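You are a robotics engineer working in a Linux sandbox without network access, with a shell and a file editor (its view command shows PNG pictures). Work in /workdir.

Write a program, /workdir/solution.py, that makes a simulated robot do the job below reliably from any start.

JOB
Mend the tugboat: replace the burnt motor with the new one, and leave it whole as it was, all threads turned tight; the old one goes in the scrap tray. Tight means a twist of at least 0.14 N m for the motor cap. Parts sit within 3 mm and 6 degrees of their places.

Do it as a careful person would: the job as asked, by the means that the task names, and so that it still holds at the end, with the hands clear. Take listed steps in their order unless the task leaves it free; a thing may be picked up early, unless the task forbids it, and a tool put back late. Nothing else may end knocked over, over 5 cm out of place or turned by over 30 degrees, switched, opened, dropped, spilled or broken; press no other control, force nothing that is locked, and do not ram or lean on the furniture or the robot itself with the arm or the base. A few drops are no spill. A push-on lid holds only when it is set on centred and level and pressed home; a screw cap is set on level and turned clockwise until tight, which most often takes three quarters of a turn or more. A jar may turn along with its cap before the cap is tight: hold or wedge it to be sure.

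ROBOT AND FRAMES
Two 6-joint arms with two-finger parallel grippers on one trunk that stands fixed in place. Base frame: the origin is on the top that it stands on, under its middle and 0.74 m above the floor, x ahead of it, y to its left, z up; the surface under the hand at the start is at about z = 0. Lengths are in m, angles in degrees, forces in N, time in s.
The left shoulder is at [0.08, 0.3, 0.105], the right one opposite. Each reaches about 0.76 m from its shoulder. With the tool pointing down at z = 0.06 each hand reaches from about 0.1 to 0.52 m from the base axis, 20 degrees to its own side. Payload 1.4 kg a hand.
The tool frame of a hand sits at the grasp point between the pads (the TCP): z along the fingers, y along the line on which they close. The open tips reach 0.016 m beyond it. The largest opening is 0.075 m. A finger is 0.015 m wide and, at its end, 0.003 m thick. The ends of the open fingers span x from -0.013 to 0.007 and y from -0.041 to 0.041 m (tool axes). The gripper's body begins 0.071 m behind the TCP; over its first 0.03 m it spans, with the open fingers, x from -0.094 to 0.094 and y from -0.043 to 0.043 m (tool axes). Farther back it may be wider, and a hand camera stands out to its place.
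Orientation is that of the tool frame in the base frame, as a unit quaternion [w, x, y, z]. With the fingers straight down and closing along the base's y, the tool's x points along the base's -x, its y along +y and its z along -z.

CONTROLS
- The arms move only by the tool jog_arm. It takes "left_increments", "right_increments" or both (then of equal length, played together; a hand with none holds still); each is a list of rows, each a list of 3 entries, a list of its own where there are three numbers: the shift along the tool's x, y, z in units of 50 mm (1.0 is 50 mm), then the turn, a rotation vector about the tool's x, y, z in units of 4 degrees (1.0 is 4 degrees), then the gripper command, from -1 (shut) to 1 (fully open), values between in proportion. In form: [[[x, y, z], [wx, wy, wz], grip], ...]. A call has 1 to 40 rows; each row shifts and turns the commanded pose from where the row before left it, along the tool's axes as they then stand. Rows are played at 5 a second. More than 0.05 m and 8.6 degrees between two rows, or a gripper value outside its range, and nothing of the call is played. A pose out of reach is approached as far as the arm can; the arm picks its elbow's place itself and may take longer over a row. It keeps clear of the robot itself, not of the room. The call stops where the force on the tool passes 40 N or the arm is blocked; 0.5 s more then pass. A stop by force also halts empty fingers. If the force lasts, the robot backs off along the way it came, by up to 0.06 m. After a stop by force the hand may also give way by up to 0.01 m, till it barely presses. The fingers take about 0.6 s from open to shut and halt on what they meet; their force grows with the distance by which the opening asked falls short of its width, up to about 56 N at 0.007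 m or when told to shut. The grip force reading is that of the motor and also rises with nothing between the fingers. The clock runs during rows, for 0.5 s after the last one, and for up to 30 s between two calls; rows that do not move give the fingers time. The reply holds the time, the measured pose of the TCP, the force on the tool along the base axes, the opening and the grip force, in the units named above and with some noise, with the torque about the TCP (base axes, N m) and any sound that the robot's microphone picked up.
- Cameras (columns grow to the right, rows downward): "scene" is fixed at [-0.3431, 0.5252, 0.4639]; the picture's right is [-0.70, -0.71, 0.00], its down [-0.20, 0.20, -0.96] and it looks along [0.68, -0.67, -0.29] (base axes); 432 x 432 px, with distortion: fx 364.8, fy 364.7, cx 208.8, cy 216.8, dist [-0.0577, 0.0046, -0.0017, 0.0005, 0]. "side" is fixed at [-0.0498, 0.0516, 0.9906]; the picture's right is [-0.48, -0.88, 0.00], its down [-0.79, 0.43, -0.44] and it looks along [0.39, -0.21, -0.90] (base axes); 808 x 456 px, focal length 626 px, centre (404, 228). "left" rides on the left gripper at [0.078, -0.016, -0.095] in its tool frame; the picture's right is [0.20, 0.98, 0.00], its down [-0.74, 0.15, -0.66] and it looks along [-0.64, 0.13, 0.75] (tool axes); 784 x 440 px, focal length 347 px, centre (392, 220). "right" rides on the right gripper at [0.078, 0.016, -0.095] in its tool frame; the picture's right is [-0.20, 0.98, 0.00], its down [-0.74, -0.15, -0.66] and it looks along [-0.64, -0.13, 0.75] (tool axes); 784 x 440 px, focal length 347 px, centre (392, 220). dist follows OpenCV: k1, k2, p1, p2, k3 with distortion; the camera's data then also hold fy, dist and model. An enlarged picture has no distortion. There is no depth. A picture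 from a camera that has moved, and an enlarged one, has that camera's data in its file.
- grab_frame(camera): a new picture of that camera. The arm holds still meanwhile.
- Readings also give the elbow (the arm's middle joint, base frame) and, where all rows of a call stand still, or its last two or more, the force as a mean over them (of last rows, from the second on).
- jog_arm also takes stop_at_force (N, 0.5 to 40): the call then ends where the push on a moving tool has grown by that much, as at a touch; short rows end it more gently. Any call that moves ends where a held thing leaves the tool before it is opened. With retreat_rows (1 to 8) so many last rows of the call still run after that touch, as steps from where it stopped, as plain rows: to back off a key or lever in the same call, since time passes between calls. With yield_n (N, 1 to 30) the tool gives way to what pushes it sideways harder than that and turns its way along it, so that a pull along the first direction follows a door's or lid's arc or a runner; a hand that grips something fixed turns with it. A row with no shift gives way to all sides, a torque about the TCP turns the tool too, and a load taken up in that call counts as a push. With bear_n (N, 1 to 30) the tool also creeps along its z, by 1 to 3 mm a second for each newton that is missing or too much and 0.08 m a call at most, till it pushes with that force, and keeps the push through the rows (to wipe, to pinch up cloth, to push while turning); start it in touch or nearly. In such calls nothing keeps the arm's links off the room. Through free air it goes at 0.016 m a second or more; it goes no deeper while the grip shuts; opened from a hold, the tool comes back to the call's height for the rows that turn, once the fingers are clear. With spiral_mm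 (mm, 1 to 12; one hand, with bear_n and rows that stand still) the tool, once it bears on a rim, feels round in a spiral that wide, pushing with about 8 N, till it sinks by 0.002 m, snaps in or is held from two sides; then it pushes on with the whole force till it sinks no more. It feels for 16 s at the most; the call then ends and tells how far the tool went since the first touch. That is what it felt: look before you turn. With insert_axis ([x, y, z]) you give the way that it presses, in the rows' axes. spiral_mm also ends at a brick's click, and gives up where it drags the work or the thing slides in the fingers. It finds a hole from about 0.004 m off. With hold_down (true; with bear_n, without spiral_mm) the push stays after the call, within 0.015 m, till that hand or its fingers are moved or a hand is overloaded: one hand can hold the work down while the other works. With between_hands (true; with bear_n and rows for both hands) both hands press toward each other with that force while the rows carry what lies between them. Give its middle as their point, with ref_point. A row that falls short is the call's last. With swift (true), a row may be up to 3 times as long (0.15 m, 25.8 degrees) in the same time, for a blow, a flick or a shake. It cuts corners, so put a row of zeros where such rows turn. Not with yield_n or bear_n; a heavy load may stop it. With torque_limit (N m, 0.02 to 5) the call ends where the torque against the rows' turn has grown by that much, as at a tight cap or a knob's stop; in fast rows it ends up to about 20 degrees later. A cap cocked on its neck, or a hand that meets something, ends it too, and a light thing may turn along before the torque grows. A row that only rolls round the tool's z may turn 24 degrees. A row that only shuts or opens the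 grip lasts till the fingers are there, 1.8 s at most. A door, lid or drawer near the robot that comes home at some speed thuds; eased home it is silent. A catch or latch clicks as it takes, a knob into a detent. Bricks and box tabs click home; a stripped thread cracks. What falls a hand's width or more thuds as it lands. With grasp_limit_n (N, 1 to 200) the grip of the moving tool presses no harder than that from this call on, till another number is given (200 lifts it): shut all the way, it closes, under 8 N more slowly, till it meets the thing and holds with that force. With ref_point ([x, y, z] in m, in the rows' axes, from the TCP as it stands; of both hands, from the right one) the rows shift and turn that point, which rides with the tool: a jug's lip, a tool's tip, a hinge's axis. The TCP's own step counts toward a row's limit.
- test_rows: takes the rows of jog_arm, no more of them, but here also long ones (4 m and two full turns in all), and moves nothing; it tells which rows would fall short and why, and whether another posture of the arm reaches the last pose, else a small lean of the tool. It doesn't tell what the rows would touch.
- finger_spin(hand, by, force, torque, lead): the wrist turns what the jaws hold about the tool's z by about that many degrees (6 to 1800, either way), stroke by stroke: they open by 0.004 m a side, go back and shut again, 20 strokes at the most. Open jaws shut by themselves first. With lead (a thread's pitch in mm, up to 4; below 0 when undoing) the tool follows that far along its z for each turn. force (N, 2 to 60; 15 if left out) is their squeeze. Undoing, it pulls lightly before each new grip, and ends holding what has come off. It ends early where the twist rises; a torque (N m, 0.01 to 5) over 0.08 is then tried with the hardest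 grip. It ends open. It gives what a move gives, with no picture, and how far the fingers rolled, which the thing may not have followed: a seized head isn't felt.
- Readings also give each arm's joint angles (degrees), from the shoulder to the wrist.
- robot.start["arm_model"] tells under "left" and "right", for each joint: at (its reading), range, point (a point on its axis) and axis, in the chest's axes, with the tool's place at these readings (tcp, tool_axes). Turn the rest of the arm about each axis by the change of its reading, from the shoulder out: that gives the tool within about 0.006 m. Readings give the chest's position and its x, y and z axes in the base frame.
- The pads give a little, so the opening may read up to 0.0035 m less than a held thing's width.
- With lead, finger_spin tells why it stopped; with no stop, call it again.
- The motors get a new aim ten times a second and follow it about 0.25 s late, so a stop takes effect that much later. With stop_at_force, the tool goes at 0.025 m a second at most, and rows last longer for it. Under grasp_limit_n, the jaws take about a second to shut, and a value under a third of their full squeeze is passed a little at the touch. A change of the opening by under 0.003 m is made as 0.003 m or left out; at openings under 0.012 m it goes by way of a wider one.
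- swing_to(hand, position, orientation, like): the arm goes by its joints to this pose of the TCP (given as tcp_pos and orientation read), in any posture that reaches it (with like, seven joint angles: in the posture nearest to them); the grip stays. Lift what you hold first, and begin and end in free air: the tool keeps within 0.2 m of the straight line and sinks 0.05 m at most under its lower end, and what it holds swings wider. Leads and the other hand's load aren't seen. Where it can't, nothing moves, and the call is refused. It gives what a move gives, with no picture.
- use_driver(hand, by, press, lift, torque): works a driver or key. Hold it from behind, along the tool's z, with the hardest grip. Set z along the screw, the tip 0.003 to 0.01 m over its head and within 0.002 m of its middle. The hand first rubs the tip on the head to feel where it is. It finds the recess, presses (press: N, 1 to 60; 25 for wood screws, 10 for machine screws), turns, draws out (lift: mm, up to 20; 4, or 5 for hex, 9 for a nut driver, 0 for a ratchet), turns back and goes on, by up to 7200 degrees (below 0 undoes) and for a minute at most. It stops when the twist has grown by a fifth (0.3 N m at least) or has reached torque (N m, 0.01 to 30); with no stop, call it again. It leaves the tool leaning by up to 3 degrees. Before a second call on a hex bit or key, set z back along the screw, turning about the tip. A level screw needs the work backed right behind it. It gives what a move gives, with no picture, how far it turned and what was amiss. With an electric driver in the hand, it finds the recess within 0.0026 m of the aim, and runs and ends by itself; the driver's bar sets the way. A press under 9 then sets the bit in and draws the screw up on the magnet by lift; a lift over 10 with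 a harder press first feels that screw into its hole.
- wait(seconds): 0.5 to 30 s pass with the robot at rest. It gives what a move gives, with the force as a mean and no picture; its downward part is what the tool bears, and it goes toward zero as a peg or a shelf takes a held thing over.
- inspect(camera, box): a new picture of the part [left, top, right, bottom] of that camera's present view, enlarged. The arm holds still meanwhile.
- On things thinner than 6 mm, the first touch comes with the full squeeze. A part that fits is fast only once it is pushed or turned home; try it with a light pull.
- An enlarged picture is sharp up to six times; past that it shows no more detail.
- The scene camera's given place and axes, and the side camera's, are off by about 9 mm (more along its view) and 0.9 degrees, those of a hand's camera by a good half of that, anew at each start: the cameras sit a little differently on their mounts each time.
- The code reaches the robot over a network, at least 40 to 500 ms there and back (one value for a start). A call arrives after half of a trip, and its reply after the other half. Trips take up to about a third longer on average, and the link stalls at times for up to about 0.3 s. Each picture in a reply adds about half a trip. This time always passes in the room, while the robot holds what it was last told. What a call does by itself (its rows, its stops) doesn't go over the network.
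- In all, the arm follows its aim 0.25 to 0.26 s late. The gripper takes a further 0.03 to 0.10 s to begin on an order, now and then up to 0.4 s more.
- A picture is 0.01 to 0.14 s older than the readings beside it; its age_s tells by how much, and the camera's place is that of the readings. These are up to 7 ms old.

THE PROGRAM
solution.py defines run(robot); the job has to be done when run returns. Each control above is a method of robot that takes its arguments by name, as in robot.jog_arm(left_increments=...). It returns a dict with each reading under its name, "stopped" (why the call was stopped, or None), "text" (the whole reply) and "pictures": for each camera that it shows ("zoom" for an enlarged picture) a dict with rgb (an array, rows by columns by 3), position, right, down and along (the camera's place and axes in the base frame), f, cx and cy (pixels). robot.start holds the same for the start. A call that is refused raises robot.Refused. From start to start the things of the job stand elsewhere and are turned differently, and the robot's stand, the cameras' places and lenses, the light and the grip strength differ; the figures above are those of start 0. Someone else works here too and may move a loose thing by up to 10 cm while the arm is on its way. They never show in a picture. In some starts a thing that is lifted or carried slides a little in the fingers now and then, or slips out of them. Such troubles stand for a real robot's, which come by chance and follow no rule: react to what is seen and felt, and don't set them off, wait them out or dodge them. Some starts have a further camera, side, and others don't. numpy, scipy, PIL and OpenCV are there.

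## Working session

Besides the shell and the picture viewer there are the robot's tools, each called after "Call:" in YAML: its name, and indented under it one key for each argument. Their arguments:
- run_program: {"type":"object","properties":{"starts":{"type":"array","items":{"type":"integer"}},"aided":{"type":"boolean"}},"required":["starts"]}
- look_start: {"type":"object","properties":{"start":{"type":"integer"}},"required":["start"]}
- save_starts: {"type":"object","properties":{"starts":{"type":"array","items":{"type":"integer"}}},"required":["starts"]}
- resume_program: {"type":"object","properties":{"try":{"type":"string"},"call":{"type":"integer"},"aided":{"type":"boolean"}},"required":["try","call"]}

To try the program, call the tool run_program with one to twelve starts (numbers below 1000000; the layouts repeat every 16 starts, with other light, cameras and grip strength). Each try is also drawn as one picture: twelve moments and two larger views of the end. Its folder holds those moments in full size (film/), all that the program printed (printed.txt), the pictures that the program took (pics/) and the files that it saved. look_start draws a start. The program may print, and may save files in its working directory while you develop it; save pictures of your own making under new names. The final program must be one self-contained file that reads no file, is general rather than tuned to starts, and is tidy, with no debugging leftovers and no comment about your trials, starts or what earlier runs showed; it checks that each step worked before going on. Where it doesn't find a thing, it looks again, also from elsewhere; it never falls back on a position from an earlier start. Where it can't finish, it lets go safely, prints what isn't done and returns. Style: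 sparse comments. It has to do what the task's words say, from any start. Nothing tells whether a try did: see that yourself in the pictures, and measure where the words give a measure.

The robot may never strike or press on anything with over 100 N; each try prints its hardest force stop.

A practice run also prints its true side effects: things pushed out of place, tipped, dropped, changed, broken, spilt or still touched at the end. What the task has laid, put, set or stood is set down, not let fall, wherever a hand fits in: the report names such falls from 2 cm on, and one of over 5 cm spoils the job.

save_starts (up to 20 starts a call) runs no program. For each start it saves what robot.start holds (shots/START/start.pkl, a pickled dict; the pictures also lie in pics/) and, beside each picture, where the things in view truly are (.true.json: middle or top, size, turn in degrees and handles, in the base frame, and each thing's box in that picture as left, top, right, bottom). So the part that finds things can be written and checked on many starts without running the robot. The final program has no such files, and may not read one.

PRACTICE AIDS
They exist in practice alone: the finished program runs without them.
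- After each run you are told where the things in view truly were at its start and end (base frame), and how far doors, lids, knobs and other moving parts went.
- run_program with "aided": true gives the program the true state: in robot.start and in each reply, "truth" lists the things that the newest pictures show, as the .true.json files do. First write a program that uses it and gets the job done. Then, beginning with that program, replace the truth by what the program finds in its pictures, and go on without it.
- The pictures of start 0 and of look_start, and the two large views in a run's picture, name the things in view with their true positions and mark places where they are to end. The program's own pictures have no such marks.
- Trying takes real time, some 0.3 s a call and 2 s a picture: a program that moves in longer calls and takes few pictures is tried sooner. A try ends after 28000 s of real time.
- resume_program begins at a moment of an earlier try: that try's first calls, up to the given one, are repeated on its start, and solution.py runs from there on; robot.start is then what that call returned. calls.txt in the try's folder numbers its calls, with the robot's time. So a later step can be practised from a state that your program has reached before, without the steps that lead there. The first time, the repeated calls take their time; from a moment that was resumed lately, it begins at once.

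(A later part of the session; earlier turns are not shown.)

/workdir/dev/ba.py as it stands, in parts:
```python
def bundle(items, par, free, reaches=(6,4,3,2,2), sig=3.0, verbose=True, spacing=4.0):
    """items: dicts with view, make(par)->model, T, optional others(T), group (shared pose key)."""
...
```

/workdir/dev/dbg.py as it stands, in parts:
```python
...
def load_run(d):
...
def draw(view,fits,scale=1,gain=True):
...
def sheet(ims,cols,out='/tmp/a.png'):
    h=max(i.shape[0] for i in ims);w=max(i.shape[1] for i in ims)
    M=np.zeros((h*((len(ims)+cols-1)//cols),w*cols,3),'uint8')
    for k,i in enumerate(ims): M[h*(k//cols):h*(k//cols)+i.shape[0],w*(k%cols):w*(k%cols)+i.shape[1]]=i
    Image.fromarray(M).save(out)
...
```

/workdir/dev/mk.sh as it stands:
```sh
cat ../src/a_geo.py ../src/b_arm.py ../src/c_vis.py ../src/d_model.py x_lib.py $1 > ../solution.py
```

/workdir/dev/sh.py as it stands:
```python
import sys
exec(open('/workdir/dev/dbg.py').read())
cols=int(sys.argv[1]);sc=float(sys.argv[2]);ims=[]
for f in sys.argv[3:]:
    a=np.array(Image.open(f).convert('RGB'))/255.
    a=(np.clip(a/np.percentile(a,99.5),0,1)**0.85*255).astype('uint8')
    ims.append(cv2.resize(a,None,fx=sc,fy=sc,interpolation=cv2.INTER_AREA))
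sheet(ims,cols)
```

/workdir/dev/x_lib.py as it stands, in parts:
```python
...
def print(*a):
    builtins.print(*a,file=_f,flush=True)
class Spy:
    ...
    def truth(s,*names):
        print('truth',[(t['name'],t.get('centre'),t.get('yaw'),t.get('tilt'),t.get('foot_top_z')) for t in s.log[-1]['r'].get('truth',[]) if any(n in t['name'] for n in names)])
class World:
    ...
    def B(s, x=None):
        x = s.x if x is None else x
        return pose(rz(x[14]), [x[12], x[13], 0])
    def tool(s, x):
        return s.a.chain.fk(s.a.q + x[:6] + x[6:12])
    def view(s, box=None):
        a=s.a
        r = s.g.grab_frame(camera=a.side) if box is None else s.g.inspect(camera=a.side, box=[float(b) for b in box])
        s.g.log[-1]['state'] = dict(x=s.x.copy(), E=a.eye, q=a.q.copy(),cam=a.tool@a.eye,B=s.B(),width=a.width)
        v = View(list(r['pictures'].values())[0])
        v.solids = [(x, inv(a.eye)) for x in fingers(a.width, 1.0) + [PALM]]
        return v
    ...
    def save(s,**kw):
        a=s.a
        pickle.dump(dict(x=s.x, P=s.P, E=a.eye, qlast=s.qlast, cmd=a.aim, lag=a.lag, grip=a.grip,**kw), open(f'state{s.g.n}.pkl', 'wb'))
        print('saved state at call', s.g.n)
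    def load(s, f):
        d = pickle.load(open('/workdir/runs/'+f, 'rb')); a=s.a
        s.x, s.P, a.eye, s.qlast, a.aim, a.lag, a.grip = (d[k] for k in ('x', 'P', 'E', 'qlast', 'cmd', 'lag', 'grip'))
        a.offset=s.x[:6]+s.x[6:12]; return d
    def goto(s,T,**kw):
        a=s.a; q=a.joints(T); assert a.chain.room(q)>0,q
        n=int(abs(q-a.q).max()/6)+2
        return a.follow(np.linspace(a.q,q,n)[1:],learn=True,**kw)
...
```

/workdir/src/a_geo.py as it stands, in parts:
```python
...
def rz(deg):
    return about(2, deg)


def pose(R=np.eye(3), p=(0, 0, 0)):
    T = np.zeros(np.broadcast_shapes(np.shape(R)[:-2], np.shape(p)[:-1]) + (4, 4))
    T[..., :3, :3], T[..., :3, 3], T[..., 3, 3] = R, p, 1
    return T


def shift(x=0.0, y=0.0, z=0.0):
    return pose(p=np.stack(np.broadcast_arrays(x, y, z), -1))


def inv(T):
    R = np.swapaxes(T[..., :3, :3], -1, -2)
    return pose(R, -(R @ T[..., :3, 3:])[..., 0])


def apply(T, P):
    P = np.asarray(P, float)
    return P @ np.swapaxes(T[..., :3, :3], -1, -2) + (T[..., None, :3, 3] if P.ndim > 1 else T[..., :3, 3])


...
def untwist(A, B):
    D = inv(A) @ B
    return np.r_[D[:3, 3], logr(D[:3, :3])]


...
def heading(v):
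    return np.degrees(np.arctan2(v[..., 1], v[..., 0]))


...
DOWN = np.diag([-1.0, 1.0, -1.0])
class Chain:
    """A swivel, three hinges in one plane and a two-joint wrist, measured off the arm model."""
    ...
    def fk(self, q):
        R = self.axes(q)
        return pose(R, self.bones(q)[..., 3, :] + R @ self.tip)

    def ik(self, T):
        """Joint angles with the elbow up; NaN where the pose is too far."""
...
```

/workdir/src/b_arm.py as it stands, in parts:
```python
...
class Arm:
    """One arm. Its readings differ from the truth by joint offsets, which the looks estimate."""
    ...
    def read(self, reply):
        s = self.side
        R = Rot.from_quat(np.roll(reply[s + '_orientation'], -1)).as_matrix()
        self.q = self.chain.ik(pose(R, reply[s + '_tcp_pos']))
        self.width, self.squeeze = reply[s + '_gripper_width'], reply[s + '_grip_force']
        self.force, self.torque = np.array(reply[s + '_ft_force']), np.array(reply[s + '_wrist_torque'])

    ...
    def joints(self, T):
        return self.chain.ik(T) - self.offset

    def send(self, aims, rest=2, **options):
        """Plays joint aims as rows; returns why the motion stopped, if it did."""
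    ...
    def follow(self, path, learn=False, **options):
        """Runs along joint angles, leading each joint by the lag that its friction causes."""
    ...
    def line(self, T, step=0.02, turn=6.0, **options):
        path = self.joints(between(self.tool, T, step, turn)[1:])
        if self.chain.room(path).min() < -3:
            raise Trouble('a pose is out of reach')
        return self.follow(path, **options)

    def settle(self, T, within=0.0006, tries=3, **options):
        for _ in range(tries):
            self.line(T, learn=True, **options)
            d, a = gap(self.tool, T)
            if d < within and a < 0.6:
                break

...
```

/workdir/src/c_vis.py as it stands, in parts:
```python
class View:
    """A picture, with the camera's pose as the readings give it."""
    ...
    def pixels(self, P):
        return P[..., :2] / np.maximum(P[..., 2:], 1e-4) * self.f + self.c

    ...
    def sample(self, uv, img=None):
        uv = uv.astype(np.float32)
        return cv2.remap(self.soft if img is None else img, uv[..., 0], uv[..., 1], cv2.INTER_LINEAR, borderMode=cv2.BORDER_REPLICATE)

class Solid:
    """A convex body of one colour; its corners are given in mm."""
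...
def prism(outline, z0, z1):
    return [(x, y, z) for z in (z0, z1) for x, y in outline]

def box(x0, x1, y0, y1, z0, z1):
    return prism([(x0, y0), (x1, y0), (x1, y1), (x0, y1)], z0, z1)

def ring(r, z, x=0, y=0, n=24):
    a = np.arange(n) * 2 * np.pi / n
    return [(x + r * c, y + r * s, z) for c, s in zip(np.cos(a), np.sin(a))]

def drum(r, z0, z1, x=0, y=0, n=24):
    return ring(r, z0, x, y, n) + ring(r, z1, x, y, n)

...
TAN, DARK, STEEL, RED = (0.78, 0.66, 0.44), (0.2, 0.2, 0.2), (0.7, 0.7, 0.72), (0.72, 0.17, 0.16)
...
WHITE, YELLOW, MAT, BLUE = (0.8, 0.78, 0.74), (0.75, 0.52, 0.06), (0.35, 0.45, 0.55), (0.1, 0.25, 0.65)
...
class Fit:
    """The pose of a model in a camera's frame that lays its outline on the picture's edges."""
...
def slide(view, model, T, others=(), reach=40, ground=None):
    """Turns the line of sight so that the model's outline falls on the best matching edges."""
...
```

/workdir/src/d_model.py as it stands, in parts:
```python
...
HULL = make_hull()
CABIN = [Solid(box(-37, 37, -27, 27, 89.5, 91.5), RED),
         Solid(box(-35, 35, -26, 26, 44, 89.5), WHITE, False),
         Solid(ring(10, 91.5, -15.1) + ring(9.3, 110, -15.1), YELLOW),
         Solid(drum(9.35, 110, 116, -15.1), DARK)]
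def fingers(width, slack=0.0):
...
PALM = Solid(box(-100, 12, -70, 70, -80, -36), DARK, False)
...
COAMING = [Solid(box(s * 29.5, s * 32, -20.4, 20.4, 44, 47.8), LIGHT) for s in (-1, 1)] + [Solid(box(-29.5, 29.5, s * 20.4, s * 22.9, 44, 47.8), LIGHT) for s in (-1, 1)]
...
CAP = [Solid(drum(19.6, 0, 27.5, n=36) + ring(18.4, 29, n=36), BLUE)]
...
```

```bash
cd /workdir/dev; cat e7.py | cut -c1-220; cat > e20.py <<'EOF'
def main(g):
    a = Arm(g,'right'); w = World(g, a, [0.297, -0.11, -90]); w.load('023_start1/state35.pkl')
    a.aim=a.q.copy(); a.aim[5]+=5.7
    g.verbose=False
    a.fingers(0.075); a.line(shift(z=0.06)@a.tool); w.look(HULL+COAMING)
    C=pose(rz(-90),[0.201,-0.244,-0.044]); GC=pose(rz(180)@DOWN,[0.012,0,0.087])
    w.goto(shift(z=0.075)@C@GC); w.goto(shift(z=0.05)@C@GC)
    def loc(C,sp):
        v=w.view(); cam=a.tool@a.eye; T0=inv(cam)@C; f=Fit(v,CABIN,T0,sp,start=slide(v,CABIN,T0,reach=20)); print('cabin',f.share,f.count,untwist(T0,f.T)*1e3); return cam@f.T
    sp=[0.01]*3+[0.03,0.03,0.1]
    C=loc(C,sp); a.settle(shift(z=0.02)@C@GC,tries=1); C=loc(C,sp); a.settle(C@GC,tries=2); C=loc(C,sp); a.fingers(0,35); print(a.width,a.squeeze)
    a.line(shift(z=0.05)@a.tool); H=inv(GC)
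    hand=lambda: inv(a.tool)@loc(a.tool@H,[0.003,0.001,0.003,0.005,0.03,0.005])
    H=hand()
    W=lambda z,dx=0,dy=0: w.B()@shift(dx,dy,z)@inv(H)
    look=lambda: w.look(HULL+COAMING,[(s,inv(a.eye)@H) for s in CABIN]+[(s,inv(a.tool@a.eye)@w.B()@shift(z=0.056)) for s in CAP])
    rel=lambda: print('cabin in boat',(inv(w.B())@a.tool@H@shift(z=0.044))[:3,3]*1e3,untwist(w.B(),a.tool@H)[3:]*57.3)
    w.goto(shift(z=0.17-a.tool[2,3])@a.tool); w.goto(W(0.075)); look(); a.settle(W(0.05),tries=2); look(); H=hand(); rel(); g.truth('cabin')
    a.settle(W(0.047)); look(); rel(); g.truth('cabin')
    a.line(W(0.01),step=0.005,stop_at_force=6); look(); a.settle(W(0.008)); look(); rel(); g.truth('cabin')
    w.save(H=H); g.verbose=True
    a.line(W(-0.01),step=0.002,stop_at_force=5); look(); rel(); g.truth('cabin')
    for k in range(8):
        q=a.chain.ik(shift(z=-0.003)@a.chain.fk(a.aim)); a.send([q]); look(); rel(); g.truth('cabin')
        if a.heard or abs(a.force[2])>28: break
    w.save(H=H)
EOF
sh mk.sh e20.py
```

```text
def main(robot):
    g = Rig(robot); h='right'; a = Arm(g, h); w = World(g, [0.297, -0.11, -90])
    w.load(a,'/workdir/runs/010_start1/state23.pkl')
    CAP=[Solid(drum(19.3,56,84,n=36),BLUE)]
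    G = lambda z, yaw=0: pose(rz(yaw) @ DOWN, w.B()[:3,3]+[0, 0, z])
    w.go(a, G(0.115,20), 'pre', tries=2); w.look(a,HULL+CAP)
    w.go(a, G(0.076,20), 'at', step=0.01, tries=2); w.look(a,HULL+CAP)
    w.go(a, G(0.076,20), 'at', step=0.01, tries=2); w.look(a,HULL+CAP)
    w.save(a)
    r=g.call('finger_spin',hand=h,by=-120,force=25,lead=-3,torque=1.0); a.read(); g.show(h,'spin'); print(a.q); w.look(a,HULL)
    for i in range(3):
        r=g.call('finger_spin',hand=h,by=-180,force=25,lead=-3); a.read(); g.show(h,'spin'); print(a.q); w.look(a,HULL)
        if a.width<0.041: break
    w.save(a)
```

Call:
resume_program:
  try: "024_start1"
  call: 481
  aided: true

```text
start 1: the program ran to its end; ended at 849 s after 49 calls; force stops 5, the hardest at 44 N; side effects: tug cabin is still touched; picture: runs/025_start1/film.png
truly, at the start (base frame, m): new motor middle [0.138, -0.001, 0.012], turned -52.0 degrees; boat cabin middle [0.297, -0.11, 0.08], turned -90.0 degrees; scrap tray top [0.194, -0.107, 0.004], turned 93.0 degrees; push pin middle [0.357, 0.281, 0.017], turned -90.0 degrees; push pin middle [0.357, 0.335, 0.017], turned -90.0 degrees; drive link middle [0.324, 0.282, 0.017], turned -90.0 degrees; link stand middle [0.337, 0.308, 0.009], turned -90.0 degrees; drive link middle [0.324, 0.336, 0.017], turned -90.0 degrees; drive motor middle [0.244, 0.28, 0.008], turned -94.0 degrees; drive motor middle [0.244, 0.34, 0.008], turned -84.0 degrees; leaflet middle [0.531, 0.48, 0.133], turned -90.0 degrees; drive cover middle [0.167, 0.33, 0.006], turned -94.0 degrees; drive cover middle [0.167, 0.24, 0.006], turned -87.0 degrees; scrap tray middle [0.194, -0.107, 0.011], turned 93.0 degrees; leaflet middle [0.516, -0.015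, 0.133], turned -92.0 degrees; motor stand middle [0.177, 0.05, 0.006], turned -90.0 degrees
truly, at the end (base frame, m): motor cap middle [0.297, -0.11, 0.071], turned 52.0 degrees; boat cabin middle [0.292, -0.15, 0.118], turned -92.0 degrees; burnt motor middle [0.197, -0.11, 0.022], turned -70.0 degrees; scrap tray top [0.194, -0.107, 0.004], turned 93.0 degrees; push pin middle [0.357, 0.281, 0.017], turned -90.0 degrees; push pin middle [0.357, 0.335, 0.017], turned -90.0 degrees; drive link middle [0.324, 0.282, 0.017], turned -90.0 degrees; link stand middle [0.337, 0.308, 0.009], turned -90.0 degrees; drive link middle [0.324, 0.336, 0.017], turned -90.0 degrees; scrap tray middle [0.194, -0.107, 0.011], turned 93.0 degrees; drive motor middle [0.244, 0.28, 0.008], turned -94.0 degrees; drive motor middle [0.244, 0.34, 0.008], turned -84.0 degrees; leaflet middle [0.531, 0.48, 0.133], turned -90.0 degrees; leaflet middle [0.516, -0.015, 0.133], turned -92.0 degrees; drive cover middle [0.167, 0.33, 0.006], turned -94.0 degrees; motor stand middle [0.177, 0.05, 0.006], turned -90.0 degrees
```

```bash
cd /workdir; cat runs/025_start1/out.txt | cut -c1-220 | head -50; ls runs/025_start1/pics | tail -22 | tr '\n' ' '
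```

```text
look 0.87 372 innov [ 0.4 -0.7  0.6] tool in boat [-72.1 -10.5 128.7] z axis [0.47 3.77]
cabin 0.6901408450704225 98 [  2.4   -3.92   1.72  -5.57  -8.25 -10.21]
cabin 0.7357142857142858 103 [-0.12 -0.51 -0.42 -1.72 -1.75  1.05]
cabin 0.7769784172661871 108 [  5.75  -4.11  -3.65 -16.06 -16.21   0.74]
0.0218 28.4
cabin 0.12048192771084337 10 [-0.01  1.82 -1.87 -4.03  2.12  0.55]
look 0.45 105 innov [-1.4  1.   0.3] tool in boat [  9.1   0.8 158.9] z axis [1.61 0.54]
look 0.34 73 innov [ 0.  -0.  -0.1] tool in boat [ 15.3  -3.2 150. ] z axis [1.5  0.15]
cabin 0.15476190476190477 13 [ 0.    0.03 -0.03 -0.07 -4.26 -1.09]
cabin in boat [  3.13   0.01 105.19] [1.26 0.03 0.03]
truth [('boat cabin', [0.294, -0.147, 0.12], -92.0, 2, [0.082, 0.158])]
look 0.36 76 innov [ 0. -0. -0.] tool in boat [ 16.9  -4.4 146.9] z axis [ 1.09 -0.26]
cabin in boat [  4.96  -1.57 102.02] [ 0.86 -0.38  0.04]
truth [('boat cabin', [0.294, -0.147, 0.119], -92.0, 3, [0.081, 0.158])]
look 0.38 83 innov [ 0.  -0.  -0.1] tool in boat [ 17.5  -4.6 150.5] z axis [2.7  1.05]
look 0.46 103 innov [-0.5  0.4  0.1] tool in boat [ 19.3  -6.4 149.6] z axis [4.17 2.31]
cabin in boat [  5.38  -1.09 105.45] [ 3.93  2.2  -0.06]
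truth [('boat cabin', [0.292, -0.149, 0.118], -92.0, 7, [0.077, 0.159])]
saved state at call 31
32  r t 832.7 p [ 289.1 -126.1  149.7] F [-2.8 -1.7 -1. ] M [0.06 0.02 0.01] w 0.0182 28.2 stops so far: 5, the hardest at 44 N | stopped in row 1 (right hand): the force on the tool changed by as much as was asked; the 
look 0.46 102 innov [-0.1 -0.2 -0.1] tool in boat [ 19.2  -6.7 150.3] z axis [4.33 2.31]
cabin in boat [  5.32  -1.28 106.25] [4.09 2.2  0.01]
truth [('boat cabin', [0.292, -0.149, 0.118], -92.0, 7, [0.077, 0.159])]
34  r t 834.6 p [ 289.3 -126.1  149.6] F [-2.3 -1.9  0.1] M [ 0.05 -0.03  0.04] w 0.0182 28.0 stops so far: 5, the hardest at 44 N
look 0.46 102 innov [-0.3  0.1  0.2] tool in boat [ 19.1  -6.8 150.4] z axis [4.37 2.33]
cabin in boat [  5.21  -1.37 106.33] [4.13 2.21 0.01]
truth [('boat cabin', [0.292, -0.149, 0.118], -92.0, 6, [0.077, 0.159])]
36  r t 836.5 p [ 289.3 -126.   149.5] F [-0.4 -0.2  3.8] M [0.01 0.07 0.02] w 0.0182 27.5 stops so far: 5, the hardest at 44 N
look 0.46 102 innov [-0.1  0.   0.1] tool in boat [ 19.   -6.9 150.4] z axis [4.41 2.33]
cabin in boat [  5.11  -1.44 106.36] [4.17 2.22 0.01]
truth [('boat cabin', [0.292, -0.149, 0.118], -92.0, 6, [0.077, 0.159])]
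38  r t 838.5 p [ 289.4 -126.   149.5] F [0.8 1.1 6.7] M [0.07 0.17 0.  ] w 0.0182 27.5 stops so far: 5, the hardest at 44 N
look 0.46 102 innov [-0.1  0.   0. ] tool in boat [ 19.   -6.9 150.5] z axis [4.42 2.32]
cabin in boat [  5.09  -1.47 106.41] [4.19 2.21 0.02]
truth [('boat cabin', [0.292, -0.149, 0.118], -92.0, 6, [0.077, 0.159])]
40  r t 840.4 p [ 289.2 -125.9  149.4] F [ 4.2  3.4 12.9] M [0.06 0.29 0.02] w 0.0182 27.7 stops so far: 5, the hardest at 44 N
look 0.45 100 innov [ 0.  -0.1 -0.1] tool in boat [ 19.   -7.1 150.3] z axis [4.5  2.36]
cabin in boat [  5.07  -1.59 106.24] [4.26 2.25 0.01]
truth [('boat cabin', [0.292, -0.149, 0.118], -92.0, 6, [0.077, 0.159])]
42  r t 842.3 p [ 289.3 -126.4  149.3] F [ 3.3  3.3 12.5] M [0.06 0.29 0.03] w 0.0182 27.6 stops so far: 5, the hardest at 44 N
look 0.45 100 innov [-0.2  0.3  0.1] tool in boat [ 19.2  -7.2 150.3] z axis [4.6  2.45]
cabin in boat [  5.2   -1.6  106.22] [ 4.37  2.34 -0.02]
truth [('boat cabin', [0.292, -0.149, 0.118], -92.0, 7, [0.077, 0.159])]
44  r t 844.2 p [ 288.7 -126.6  149.1] F [ 2.6  2.7 13.7] M [0.13 0.29 0.01] w 0.0182 28.4 stops so far: 5, the hardest at 44 N
look 0.47 105 innov [ 0.2 -0.1  0.1] tool in boat [ 19.5  -7.5 150.1] z axis [4.87 2.71]
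cabin in boat [  5.26  -1.75 106.14] [4.64 2.6  0.03]
truth [('boat cabin', [0.292, -0.149, 0.118], -92.0, 7, [0.077, 0.159])]
46  r t 846.2 p [ 288.5 -126.8  148.9] F [ 2.8  2.7 15.8] M [0.13 0.35 0.04] w 0.0182 28.4 stops so far: 5, the hardest at 44 N
look 0.46 104 innov [ 0.1 -0.   0.1] tool in boat [ 19.7  -7.6 150. ] z axis [4.99 2.8 ]
cabin in boat [  5.43  -1.74 106.06] [ 4.76  2.7  -0.05]
583_right.json 583_right.png 587_right.json 587_right.png 589_right.json 589_right.png 591_right.json 591_right.png 593_right.json 593_right.png 595_right.json 595_right.png 597_right.json 597_right.png 599_right.json 599_right.png 601_right.json 601_right.png 603_right.json 603_right.png 605_right.json 605_right.png 
```

```bash
cd /workdir; cat > /tmp/t.py <<'EOF'
exec(open('/workdir/dev/dbg.py').read())
log,out=load_run('025_start1')
for l in log[:24]:
    r=l['r']
    if 'right_tcp_pos' in r: print(l['n'],np.array(r['right_tcp_pos'])*1e3,r['right_ft_force'],r['right_gripper_width'],r['stopped'],r['right_joint angles'])
    else: print(l['n'],'pic',[(t['centre'],t['yaw'],t['tilt']) for t in r['truth'] if 'cabin' in t['name']])
sheet([cv2.resize(o[2]['rgb'],None,fx=0.6,fy=0.6) for o in out[:6]],3)
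EOF
python3 /tmp/t.py
```

```text
1 [278.4 -60.   78.8] [-1.2, -2.9, 1.3] 0.0749 None [40.4, 15.7, 0.0, 97.2, 68.9, 90.3, 75.3]
2 [285.  -33.9 131.3] [-5.0, -4.5, -4.4] 0.0749 None [40.9, 14.6, 0.0, 87.4, 73.7, 85.9, 73.7]
3 pic [([0.201, -0.244, 0.036], -90.0, 0)]
4 [ 211.  -227.4   81.8] [3.2, 4.0, 4.1] 0.0749 None [30.8, -23.8, 0.0, 132.0, 66.5, 81.8, -62.1]
5 [ 217.8 -218.5   68.6] [1.8, -1.9, 2.5] 0.0749 None [31.3, -23.8, 0.0, 135.2, 60.4, 81.2, -60.7]
6 pic [([0.201, -0.244, 0.036], -90.0, 0)]
7 [ 216.9 -217.7   68. ] [-0.4, -0.1, 6.5] 0.0749 stopped in row 4 (right hand): the force on the tool passed its limit at 44 N (the readings are from after the stop); the commanded pose is now the measured one [33.1, -23.8, 0.0, 135.4, 60.1, 82.8, -59.2]
8 pic [([0.201, -0.244, 0.036], -90.0, 0)]
9 [ 217.7 -221.7   68.5] [-0.9, -0.8, 5.6] 0.0749 stopped in row 5 (right hand): the force on the tool passed its limit at 40 N (the readings are from after the stop); the commanded pose is now the measured one [32.4, -24.6, 0.0, 135.8, 59.5, 83.9, -55.5]
10 [ 214.6 -224.5   63.7] [1.9, 8.6, 38.2] 0.0749 None [32.5, -24.0, 0.0, 136.5, 59.5, 84.3, -55.5]
11 pic [([0.201, -0.244, 0.036], -90.0, 0)]
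12 [ 203.9 -237.5   61.2] [-0.9, 5.5, 36.2] 0.0218 None [32.6, -24.1, 0.0, 137.3, 62.5, 86.0, -56.6]
13 [ 203.2 -242.6  104.1] [-0.7, -0.7, -5.6] 0.0185 None [32.6, -25.7, 0.0, 128.5, 73.0, 87.3, -56.8]
14 pic [([0.205, -0.266, 0.074], -91.0, 2)]
15 [ 203.  -244.1  158.2] [-2.4, -1.4, -5.4] 0.0185 None [32.4, -23.1, 0.0, 114.7, 85.6, 87.5, -57.1]
16 [ 296.2 -116.   157.9] [-4.4, -7.3, -4.9] 0.0185 None [43.6, 10.3, 0.0, 85.5, 81.3, 89.5, -45.4]
17 pic [([0.298, -0.141, 0.129], -92.0, 4)]
18 [ 291.2 -123.6  149.1] [3.8, 4.5, 14.7] 0.0182 None [43.4, 7.2, 0.0, 91.1, 78.0, 89.8, -45.7]
19 [ 292.1 -122.2  149. ] [-5.8, -5.9, 4.0] 0.0182 None [43.5, 8.7, 0.0, 89.5, 79.3, 89.8, -45.7]
20 pic [([0.294, -0.147, 0.12], -92.0, 2)]
21 pic [([0.294, -0.147, 0.12], -92.0, 2)]
22 [ 291.1 -123.5  146.8] [3.0, 3.1, 21.9] 0.0182 None [43.5, 8.7, 0.0, 90.0, 79.2, 89.7, -45.8]
23 [ 290.9 -123.6  146. ] [1.5, 2.2, 24.5] 0.0182 None [43.4, 8.7, 0.0, 90.2, 79.2, 89.7, -45.7]
24 [ 290.8 -123.7  145.9] [1.1, 2.8, 25.9] 0.0182 None [43.4, 8.7, 0.0, 90.2, 79.1, 89.7, -45.7]
```

View /tmp/a.png

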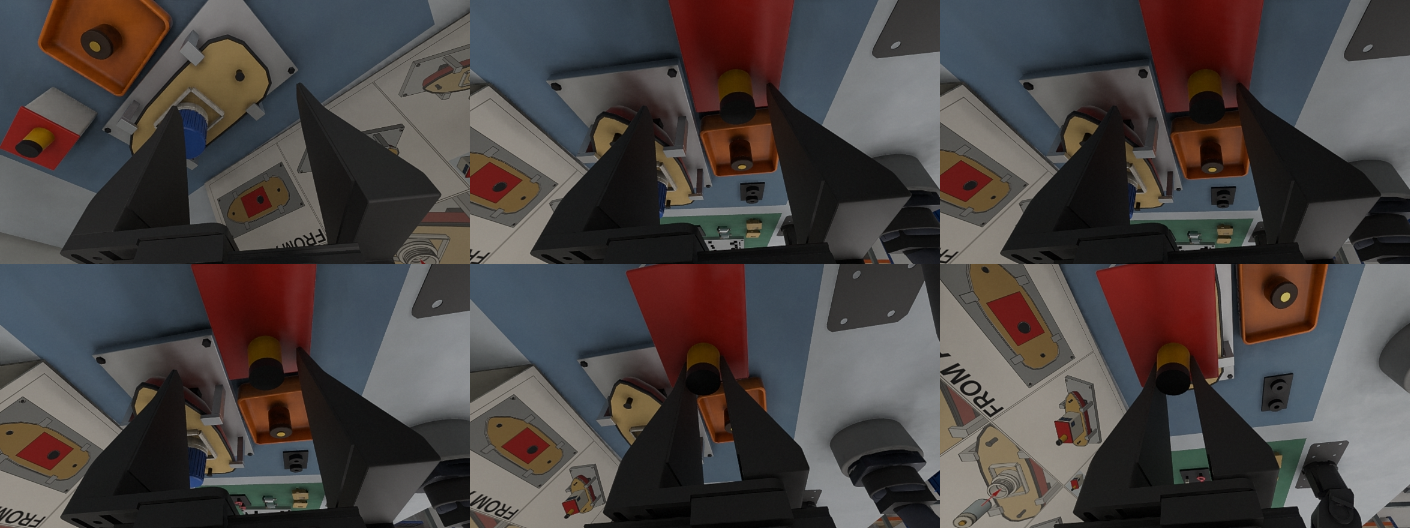

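```bash
cd /workdir/dev; python3 - <<'EOF'
s=open('e20.py').read()
s=s.replace("    a.aim=a.q.copy(); a.aim[5]+=5.7\n","""    a.aim=a.q.copy()
    G = lambda z, yaw=0: pose(rz(yaw) @ DOWN, w.B()[:3,3]+[0, 0, z])
    s=a.follow(a.joints(G(0.078,np.linspace(97,0,33))),torque_limit=0.3); print(a.q,a.aim); w.view(); g.truth('cap')
    yaw=heading(-a.tool[:3,0])
    for k in range(3):
        yaw-=10; s=a.follow(a.joints(G(0.078,np.linspace(yaw+8,yaw,4)))); print(a.aim-a.q,a.heard); w.view(); g.truth('cap')
""")
open('e20.py','w').write(s)
EOF
sh mk.sh e20.py
```

```text
(no output)
```

Call:
resume_program:
  try: "023_start1"
  call: 415
  aided: true

```text
start 1: the program ran to its end; ended at 749 s after 22 calls; force stops 0; side effects: tug cabin is still touched; picture: runs/026_start1/film.png
truly, at the start (base frame, m): new motor middle [0.138, -0.001, 0.012], turned -52.0 degrees; boat cabin middle [0.297, -0.11, 0.08], turned -90.0 degrees; scrap tray top [0.194, -0.107, 0.004], turned 93.0 degrees; push pin middle [0.357, 0.281, 0.017], turned -90.0 degrees; push pin middle [0.357, 0.335, 0.017], turned -90.0 degrees; drive link middle [0.324, 0.282, 0.017], turned -90.0 degrees; link stand middle [0.337, 0.308, 0.009], turned -90.0 degrees; drive link middle [0.324, 0.336, 0.017], turned -90.0 degrees; drive motor middle [0.244, 0.28, 0.008], turned -94.0 degrees; drive motor middle [0.244, 0.34, 0.008], turned -84.0 degrees; leaflet middle [0.531, 0.48, 0.133], turned -90.0 degrees; drive cover middle [0.167, 0.33, 0.006], turned -94.0 degrees; drive cover middle [0.167, 0.24, 0.006], turned -87.0 degrees; scrap tray middle [0.194, -0.107, 0.011], turned 93.0 degrees; leaflet middle [0.516, -0.015, 0.133], turned -92.0 degrees; motor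 stand middle [0.177, 0.05, 0.006], turned -90.0 degrees
truly, at the end (base frame, m): motor cap middle [0.297, -0.11, 0.071], turned 52.0 degrees; boat cabin middle [0.207, -0.246, 0.083], turned -87.0 degrees; burnt motor middle [0.197, -0.11, 0.022], turned -70.0 degrees; scrap tray top [0.194, -0.107, 0.004], turned 93.0 degrees; push pin middle [0.357, 0.281, 0.017], turned -90.0 degrees; push pin middle [0.357, 0.335, 0.017], turned -90.0 degrees; drive link middle [0.324, 0.282, 0.017], turned -90.0 degrees; link stand middle [0.337, 0.308, 0.009], turned -90.0 degrees; drive link middle [0.324, 0.336, 0.017], turned -90.0 degrees; scrap tray middle [0.194, -0.107, 0.011], turned 93.0 degrees; drive motor middle [0.244, 0.28, 0.008], turned -94.0 degrees; drive motor middle [0.244, 0.34, 0.008], turned -84.0 degrees; leaflet middle [0.531, 0.48, 0.133], turned -90.0 degrees; drive cover middle [0.167, 0.33, 0.006], turned -94.0 degrees; drive cover middle [0.167, 0.24, 0.006], turned -87.0 degrees; leaflet middle [0.516, -0.015, 0.133], turned -92.0 degrees
```

```bash
cd /workdir; cat runs/026_start1/out.txt | cut -c1-250 | head -70
```

```text
1  r t 719.2 p [ 299.8 -106.3   78.3] F [8.4 5.3 2.8] M [-0.01  0.08  0.57] w 0.038 24.8 
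[34.61 13.84 99.35 63.63 89.72 30.6 ] [ 33.98  12.47 100.86  63.44  89.31  36.14]
truth [('motor cap', [0.297, -0.11, 0.071], 52.0, 0, [0.056, 0.085])]
3  r t 721.6 p [ 298.3 -106.6   78.5] F [7.8 4.4 2.6] M [-0.01  0.15  0.59] w 0.0383 24.5 
[-0.81 -1.13  1.26 -0.17 -0.52  5.64] 
truth [('motor cap', [0.297, -0.11, 0.071], 52.0, 0, [0.056, 0.085])]
5  r t 724.1 p [ 297.2 -106.6   78.7] F [6.5 4.4 3.3] M [-0.08 -0.06  0.42] w 0.0383 25.2 
[-0.77 -1.38  1.52 -0.62 -0.39  5.23] 
truth [('motor cap', [0.297, -0.11, 0.071], 52.0, 0, [0.056, 0.085])]
7  r t 726.5 p [ 297.  -106.5   78.7] F [5.3 6.1 1.8] M [-0.14 -0.08  0.64] w 0.0383 25.3 
[-0.88 -1.47  1.61 -0.61 -0.49  6.09] 
truth [('motor cap', [0.297, -0.11, 0.071], 52.0, 0, [0.056, 0.085])]
look 0.79 391 innov [-0.5  0.3  2. ] tool in boat [  0.4   1.6 133.1] z axis [1.86 0.06]
cabin 0.8846153846153846 115 [ 0.5  -4.1   1.39 -6.95  3.6  -4.19]
cabin 0.9148936170212766 86 [ 0.23 -0.87 -0.06 -9.68 -4.93  3.42]
cabin 0.9384615384615385 61 [ 0.48  0.79 -0.41 10.84 -4.31 -9.21]
0.0525 31.4
cabin 1.0 36 [ -4.14  -0.47   0.75   0.85 -39.79  -0.54]
Traceback (most recent call last):
  File "solution.py", line 565, in run
    try: main(g)
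         ~~~~^^^
  File "solution.py", line 598, in main
    w.goto(shift(z=0.17-a.tool[2,3])@a.tool); w.goto(W(0.075)); look(); a.settle(W(0.05),tries=2); look(); H=hand(); rel(); g.truth('cabin')
    ~~~~~~^^^^^^^^^^^^^^^^^^^^^^^^^^^^^^^^^^
  File "solution.py", line 560, in goto
    a=s.a; q=a.joints(T); assert a.chain.room(q)>0,q
                                 ^^^^^^^^^^^^^^^^^
AssertionError: [ 28.44 -24.51 113.67  88.31  90.04 -63.5 ]
```

```bash
cd /workdir; python3 dev/sh.py 2 0.7 $(ls runs/026_start1/pics/*.png | sort -t/ -k4 -n | tail -4); python3 - <<'EOF'
exec(open('/workdir/dev/dbg.py').read())
s=pickle.load(open('shots/1/start.pkl','rb')); c=Chain(s['arm_model']['right'],np.array(s['chest position'])); print(c.lo,c.hi,c.links,abs(c.links),c.shoulder,c.tip,c.base)
EOF
```

```text
[-148.  -88.    2.  -88.    2. -118.] [173. 118. 175.  88. 178. 118.] [-0.  +0.26j -0.06+0.24j -0.  +0.07j] [0.26 0.25 0.07] (0.020000967694990476+0.1052j) [ 0.04 -0.    0.17] [ 0.06 -0.3   0.  ]
```

View /tmp/a.png

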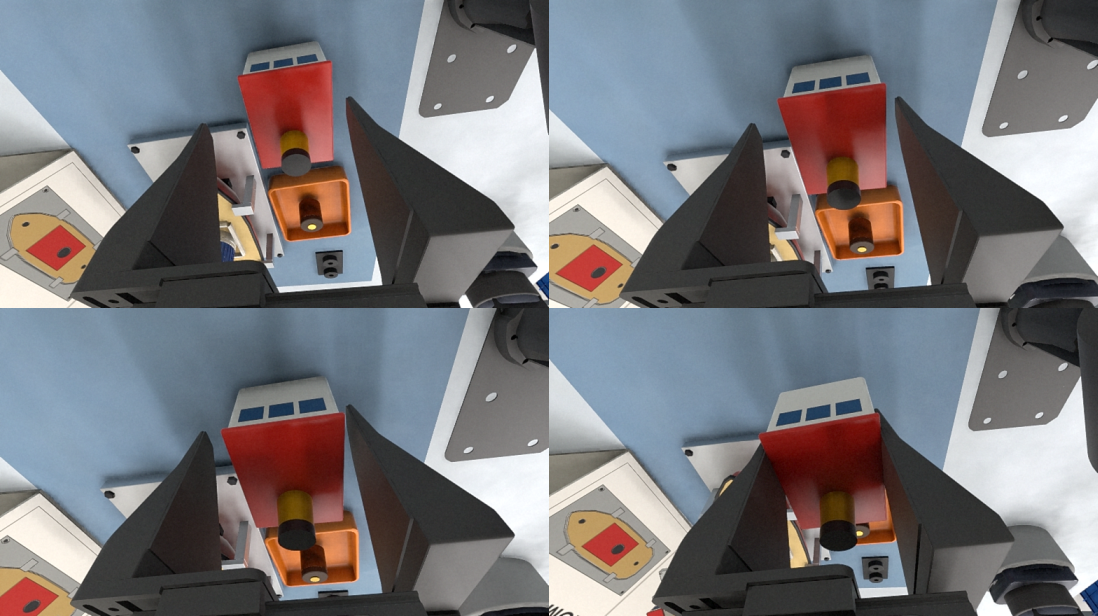

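```bash
cd /workdir; cat > /tmp/t.py <<'EOF'
exec(open('/workdir/dev/dbg.py').read())
log,out=load_run('026_start1')
CABIN[1].edges=True
C=pose(rz(-90),[0.201,-0.244,-0.044]); ims=[]
for l,last,p in out[-4:]:
    v=View(p); st=l['state']; v.solids=[(x,inv(st['E'])) for x in fingers(st['width'],1.0)+[PALM]]
    T0=inv(st['cam'])@C if len(ims)<3 else f.T
    f=Fit(v,CABIN,T0,[0.01]*3+[0.1]*3,start=slide(v,CABIN,T0,reach=20),spacing=3,reaches=(10,6,3,2,2))
    print(f.share,f.count,f.rms,untwist(T0,f.T)*1e3)
    # rectified front face
    y,z=np.meshgrid(np.linspace(-30,30,481),np.linspace(95,40,441))
    P=np.stack([35+0*y,y,z],-1)/1e3
    uv=v.pixels(apply(f.T,P.reshape(-1,3))).reshape(441,481,2)
    r=v.sample(uv,v.img); 
    m=(r[...,2]>r[...,0]*1.8)&(abs(y)<25)&(z>48)&(z<88)
    n,lab,stt,_=cv2.connectedComponentsWithStats(m.astype('uint8'))
    for k in range(1,n):
        if stt[k,4]>500: mm=lab==k; print('  win',np.percentile(y[mm],[0.5,99.5]),np.percentile(z[mm],[0.5,99.5]),r[mm].mean(0),r[(z<55)&(z>47)&(abs(y)<20)].mean(0))
    ims.append(np.hstack([draw(v,[f],2)[100:540,500:1150],(np.clip(r[:440]*2,0,1)*255).astype('uint8')]))
sheet([cv2.resize(i,None,fx=0.6,fy=0.6,interpolation=cv2.INTER_AREA) for i in ims],2)
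EOF
python3 /tmp/t.py
```

```text
0.7977941176470589 217 0.265952194024282 [  1.89  -4.15   1.31  -7.51 -10.07  -3.64]
  win [-20.12  -8.88] [70.62 80.62] [0.06 0.1  0.15] [0.19 0.19 0.19]
  win [ 9.25 20.38] [70.5  80.75] [0.05 0.09 0.13] [0.19 0.19 0.19]
  win [-5.5   5.62] [70.62 80.75] [0.05 0.09 0.13] [0.19 0.19 0.19]
0.7991071428571429 179 0.33636905251761295 [  1.56  -5.87   1.23 -26.58  -9.61   2.06]
  win [-20.25  -8.88] [70.62 81.38] [0.06 0.1  0.16] [0.21 0.22 0.22]
  win [-5.5   5.88] [70.62 81.38] [0.05 0.09 0.14] [0.21 0.22 0.22]
  win [ 9.25 20.62] [70.75 81.38] [0.05 0.1  0.15] [0.21 0.22 0.22]
0.7777777777777778 147 0.32730977291543134 [  1.58  -6.72   0.26 -33.25 -12.65   6.29]
  win [-20.75  -9.25] [70.62 81.75] [0.05 0.1  0.15] [0.21 0.22 0.21]
  win [-6.    5.62] [70.62 81.75] [0.04 0.09 0.14] [0.21 0.22 0.21]
  win [ 8.88 20.62] [70.62 81.75] [0.05 0.09 0.14] [0.21 0.22 0.21]
0.953125 122 0.1640243341412538 [-0.88  6.23 -2.46 20.97 -9.77 30.07]
  win [-20.38  -8.75] [70.75 81.75] [0.06 0.1  0.16] [0.31 0.32 0.31]
  win [-5.25  6.38] [70.75 81.75] [0.05 0.1  0.16] [0.31 0.32 0.31]
  win [ 9.88 21.5 ] [70.75 81.75] [0.05 0.1  0.16] [0.31 0.32 0.31]
```

View /tmp/a.png

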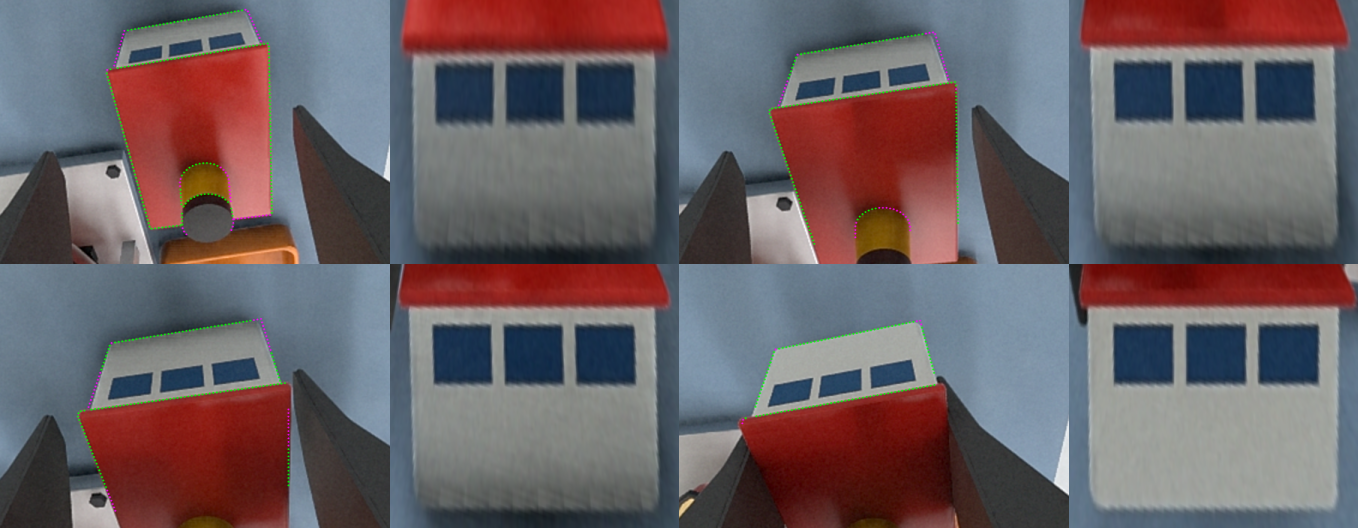

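```bash
cd /workdir; cat dev/ba.py; cat dev/t13.py | head -30
```

```text
def bundle(items, par, free, reaches=(6,4,3,2,2), sig=3.0, verbose=True, spacing=4.0):
    """items: dicts with view, make(par)->model, T, optional others(T), group (shared pose key)."""
    par=dict(par); p0=np.array([par[k] for k in free]); n=len(free)
    for reach in reaches:
        H=np.eye(n)/sig**2; g=(p0-np.array([par[k] for k in free]))/sig**2
        cache={}; back=[]; allres=[]; groups={}
        for it in items:
            mk=it['make']
            if mk not in cache:
                m=mk(par); dv=[]
                for k in free:
                    q=dict(par); q[k]+=0.05
                    dv.append([(b.v-a.v)/0.05 for a,b in zip(m,mk(q))])
                cache[mk]=(m,dv)
            m,dv=cache[mk]; v=it['view']; T=it['T']
            e=Outline(v,m,T,it.get('others',lambda T:())(T),spacing,it.get('ground'))
            rch=reach*it.get('zoom',1)
            goal,wt=match(v,e,T,rch)
            res,J=edge_terms(v,e,T,goal)
            a,b,f=e.spans[:,0].astype(int),e.spans[:,1].astype(int),e.spans[:,2]
            Jp=np.zeros((len(res),n))
            for k in np.unique(e.owner):
                i=e.owner==k
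                for j in range(n):
                    d=dv[j][k]
                    if np.abs(d).max()>0: Jp[i,j]=((d[a[i]]*(1-f[i,None])+d[b[i]]*f[i,None])*J[i,:3]).sum(1)
            w=wt/(1+(res/(0.5*rch))**2)**2
            key=it.get('group',id(it))
            if key not in groups:
                Pm=np.diag(np.asarray(it.get('spread',[0.02]*3+[0.1]*3))**-2.)
                groups[key]=[Pm.copy(),np.zeros((6,n)),-Pm@untwist(it.get('T0',T),T),[]]
            G=groups[key]
            G[0]+=J.T@(J*w[:,None]);G[1]+=J.T@(Jp*w[:,None]);G[2]+=J.T@(w*res);G[3].append(it)
            H+=Jp.T@(Jp*w[:,None]); g+=Jp.T@(w*res); allres.append(np.where(wt>0,res,9))
        for Hxx,Hxp,gx,its in groups.values():
            K=np.linalg.inv(Hxx); H-=Hxp.T@K@Hxp; g-=Hxp.T@K@gx; back.append((K,gx,Hxp,its))
        d=np.linalg.solve(H,g)
        for k,x in zip(free,d): par[k]+=x
        for K,gx,Hxp,its in back:
            for it in its: it['T']=twist(it['T'],K@(gx-Hxp@d))
        r=np.concatenate(allres)
        if verbose: print('reach',reach,'share',round((np.abs(r)<1).mean(),3),'med',round(np.median(np.abs(r)),3))
    sd=np.sqrt(np.diag(np.linalg.inv(H)))
    print(', '.join(f'{k}={par[k]:.2f}'+(f'(±{s:.1f})' if s>0.3 else '') for k,s in zip(free,sd)))
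    return par
exec(open('dbg.py').read()); exec(open('ba.py').read())
def motor(p):
    r,c=p['r'],p['c']
    return [Solid(drum(p['pr'],p['p0'],p['z0'],n=12),ANY),Solid(ring(r-c,p['z0'],n=36)+drum(r,p['z0']+c,p['z1'],n=36),ANY),
            Solid(drum(r,p['z1'],p['z2']-c,n=36)+ring(r-c,p['z2'],n=36),CREAM),Solid(drum(p['ur'],p['z2'],35.2),BRASS)]
par=dict(r=12,c=0.7,pr=2.8,p0=0.2,z0=6.5,z1=28.5,z2=33.3,ur=4)
items=[]
for run,M in (('016_start1',pose(rz(38)@ry(-90),[0.138,-0.001,0.012])@shift(z=-0.0176)),('017_start1',pose(rz(-14)@ry(-90),[0.341,-0.367,0.012])@shift(z=-0.0176))):
  log,pics=load_run(run)
  for l,r,p in pics:
    if l['name']!='inspect': continue
    st=l['state']; v=View(p); v.solids=[(x,inv(st['E'])) for x in fingers(st['width'],1.0)+[PALM]]
    T0=inv(st['cam'])@M; m=motor(par)
    small=View(dict(p,rgb=cv2.resize(p['rgb'],None,fx=.25,fy=.25,interpolation=cv2.INTER_AREA),f=p['f']/4,cx=p['cx']/4,cy=p['cy']/4))
    T=slide(small,m,T0,reach=40,ground=ANY)
    f=Fit(small,m,T0,[0.01]*3+[0.03]*2+[0.001],start=T,ground=ANY,spacing=3,reaches=(6,4,3,2))
    print(f.share,(st['cam']@f.T@shift(z=0.0176))[:3,3]*1e3)
    items.append(dict(view=v,make=motor,T=f.T,T0=T0,spread=[0.01]*3+[0.03]*2+[0.001],zoom=2,ground=ANY))
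par=bundle(items,par,[k for k in par if k!='r'],reaches=(4,4,3,2,2))
ims=[]
for it in items:
    o=draw(it['view'],[]); wire(o,it['view'],[(s,it['T']) for s in it['make'](par)]); ims.append(cv2.resize(o,None,fx=.65,fy=.65,interpolation=cv2.INTER_AREA))
    print(untwist(it['T0'],it['T'])*1e3)
sheet(ims,3)
```

```bash
cd /workdir; cat > /tmp/t.py <<'EOF'
exec(open('/workdir/dev/dbg.py').read()); exec(open('/workdir/dev/ba.py').read())
log,out=load_run('026_start1')
def octa(a,b,c): return [(sx*(a-i*c),sy*(b-(1-i)*c)) for sx in(-1,1) for sy in(-1,1) for i in (0,1)]
def cabin(p):
    m=[Solid(box(-p['rl'],p['rl'],-p['rw'],p['rw'],p['r0'],p['r1']),RED),Solid(prism(octa(p['l'],p['w'],0.6),44,p['r0']),WHITE),
       Solid(ring(p['f0'],p['r1'],p['fx'])+ring(p['f1'],p['fz'],p['fx']),YELLOW),Solid(drum(p['f2'],p['fz'],116,p['fx']),DARK)]
    return m+[Solid(box(p['l']-0.1,p['l']+0.3,y*p['wy']-p['ww'],y*p['wy']+p['ww'],p['w0'],p['w1']),(0.15,0.3,0.5)) for y in(-1,0,1)]
par=dict(rl=37,rw=27,r0=89.5,r1=91.5,l=35,w=26,f0=10,f1=9.3,f2=9.35,fx=-15.1,fz=110,wy=14.8,ww=5.8,w0=70.6,w1=81.5)
C=pose(rz(-90),[0.201,-0.244,-0.044]); items=[]
pics=out[-4:]+load_run('025_start1')[1][:1]
for l,last,p in pics:
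    v=View(p); st=l['state']; v.solids=[(x,inv(st['E'])) for x in fingers(st['width'],1.0)+[PALM]]
    T0=inv(st['cam'])@C if len(items)!=3 else f.T
    f=Fit(v,cabin(par),T0,[0.01]*3+[0.1]*3,start=slide(v,cabin(par),T0,reach=20),spacing=3,reaches=(10,6,3,2,2))
    items.append(dict(view=v,make=cabin,T=f.T,T0=T0,spread=[0.02]*3+[0.02,0.02,0.1] if len(items)!=3 else [0.02]*3+[.1]*3))
par=bundle(items,par,[k for k in par if k not in('rl',)],reaches=(3,2,2,2),spacing=2.5)
ims=[]
for it in items[:4]:
    f=Fit(it['view'],cabin(par),it['T'],[0.01]*3+[0.1]*3,spacing=3,reaches=(2,2)); print(f.share,f.count,untwist(it['T0'],f.T)*1e3)
    ims.append(draw(it['view'],[f],2)[100:760,500:1150])
print(untwist(pose(rz(180)@DOWN,[0.012,0,0.087]),inv(st['E']@items[3]['T']))*1e3)
sheet([cv2.resize(i,None,fx=0.6,fy=0.6,interpolation=cv2.INTER_AREA) for i in ims],4)
EOF
python3 /tmp/t.py
```

```text
reach 3 share 0.911 med 0.22
reach 2 share 0.958 med 0.133
reach 2 share 0.958 med 0.123
reach 2 share 0.957 med 0.119
rw=27.06, r0=89.31, r1=91.89, l=35.63, w=25.69, f0=10.16, f1=9.14(±0.4), f2=9.35, fx=-15.18, fz=110.06(±0.3), wy=14.70, ww=5.96, w0=71.36, w1=82.80
0.9228571428571428 323 [ 0.5  -4.07  0.62 -6.87  0.25 -3.48]
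0.9490445859872612 298 [  0.27  -4.47   0.71 -11.54  -0.81  -2.97]
0.9486301369863014 277 [  0.55  -5.1    0.63 -14.2   -2.42  -5.1 ]
0.9872340425531915 232 [-1.52  4.62 -0.15  3.59  8.02 40.49]
[ 9.17  0.24  0.18 26.26 10.67 14.74]
```

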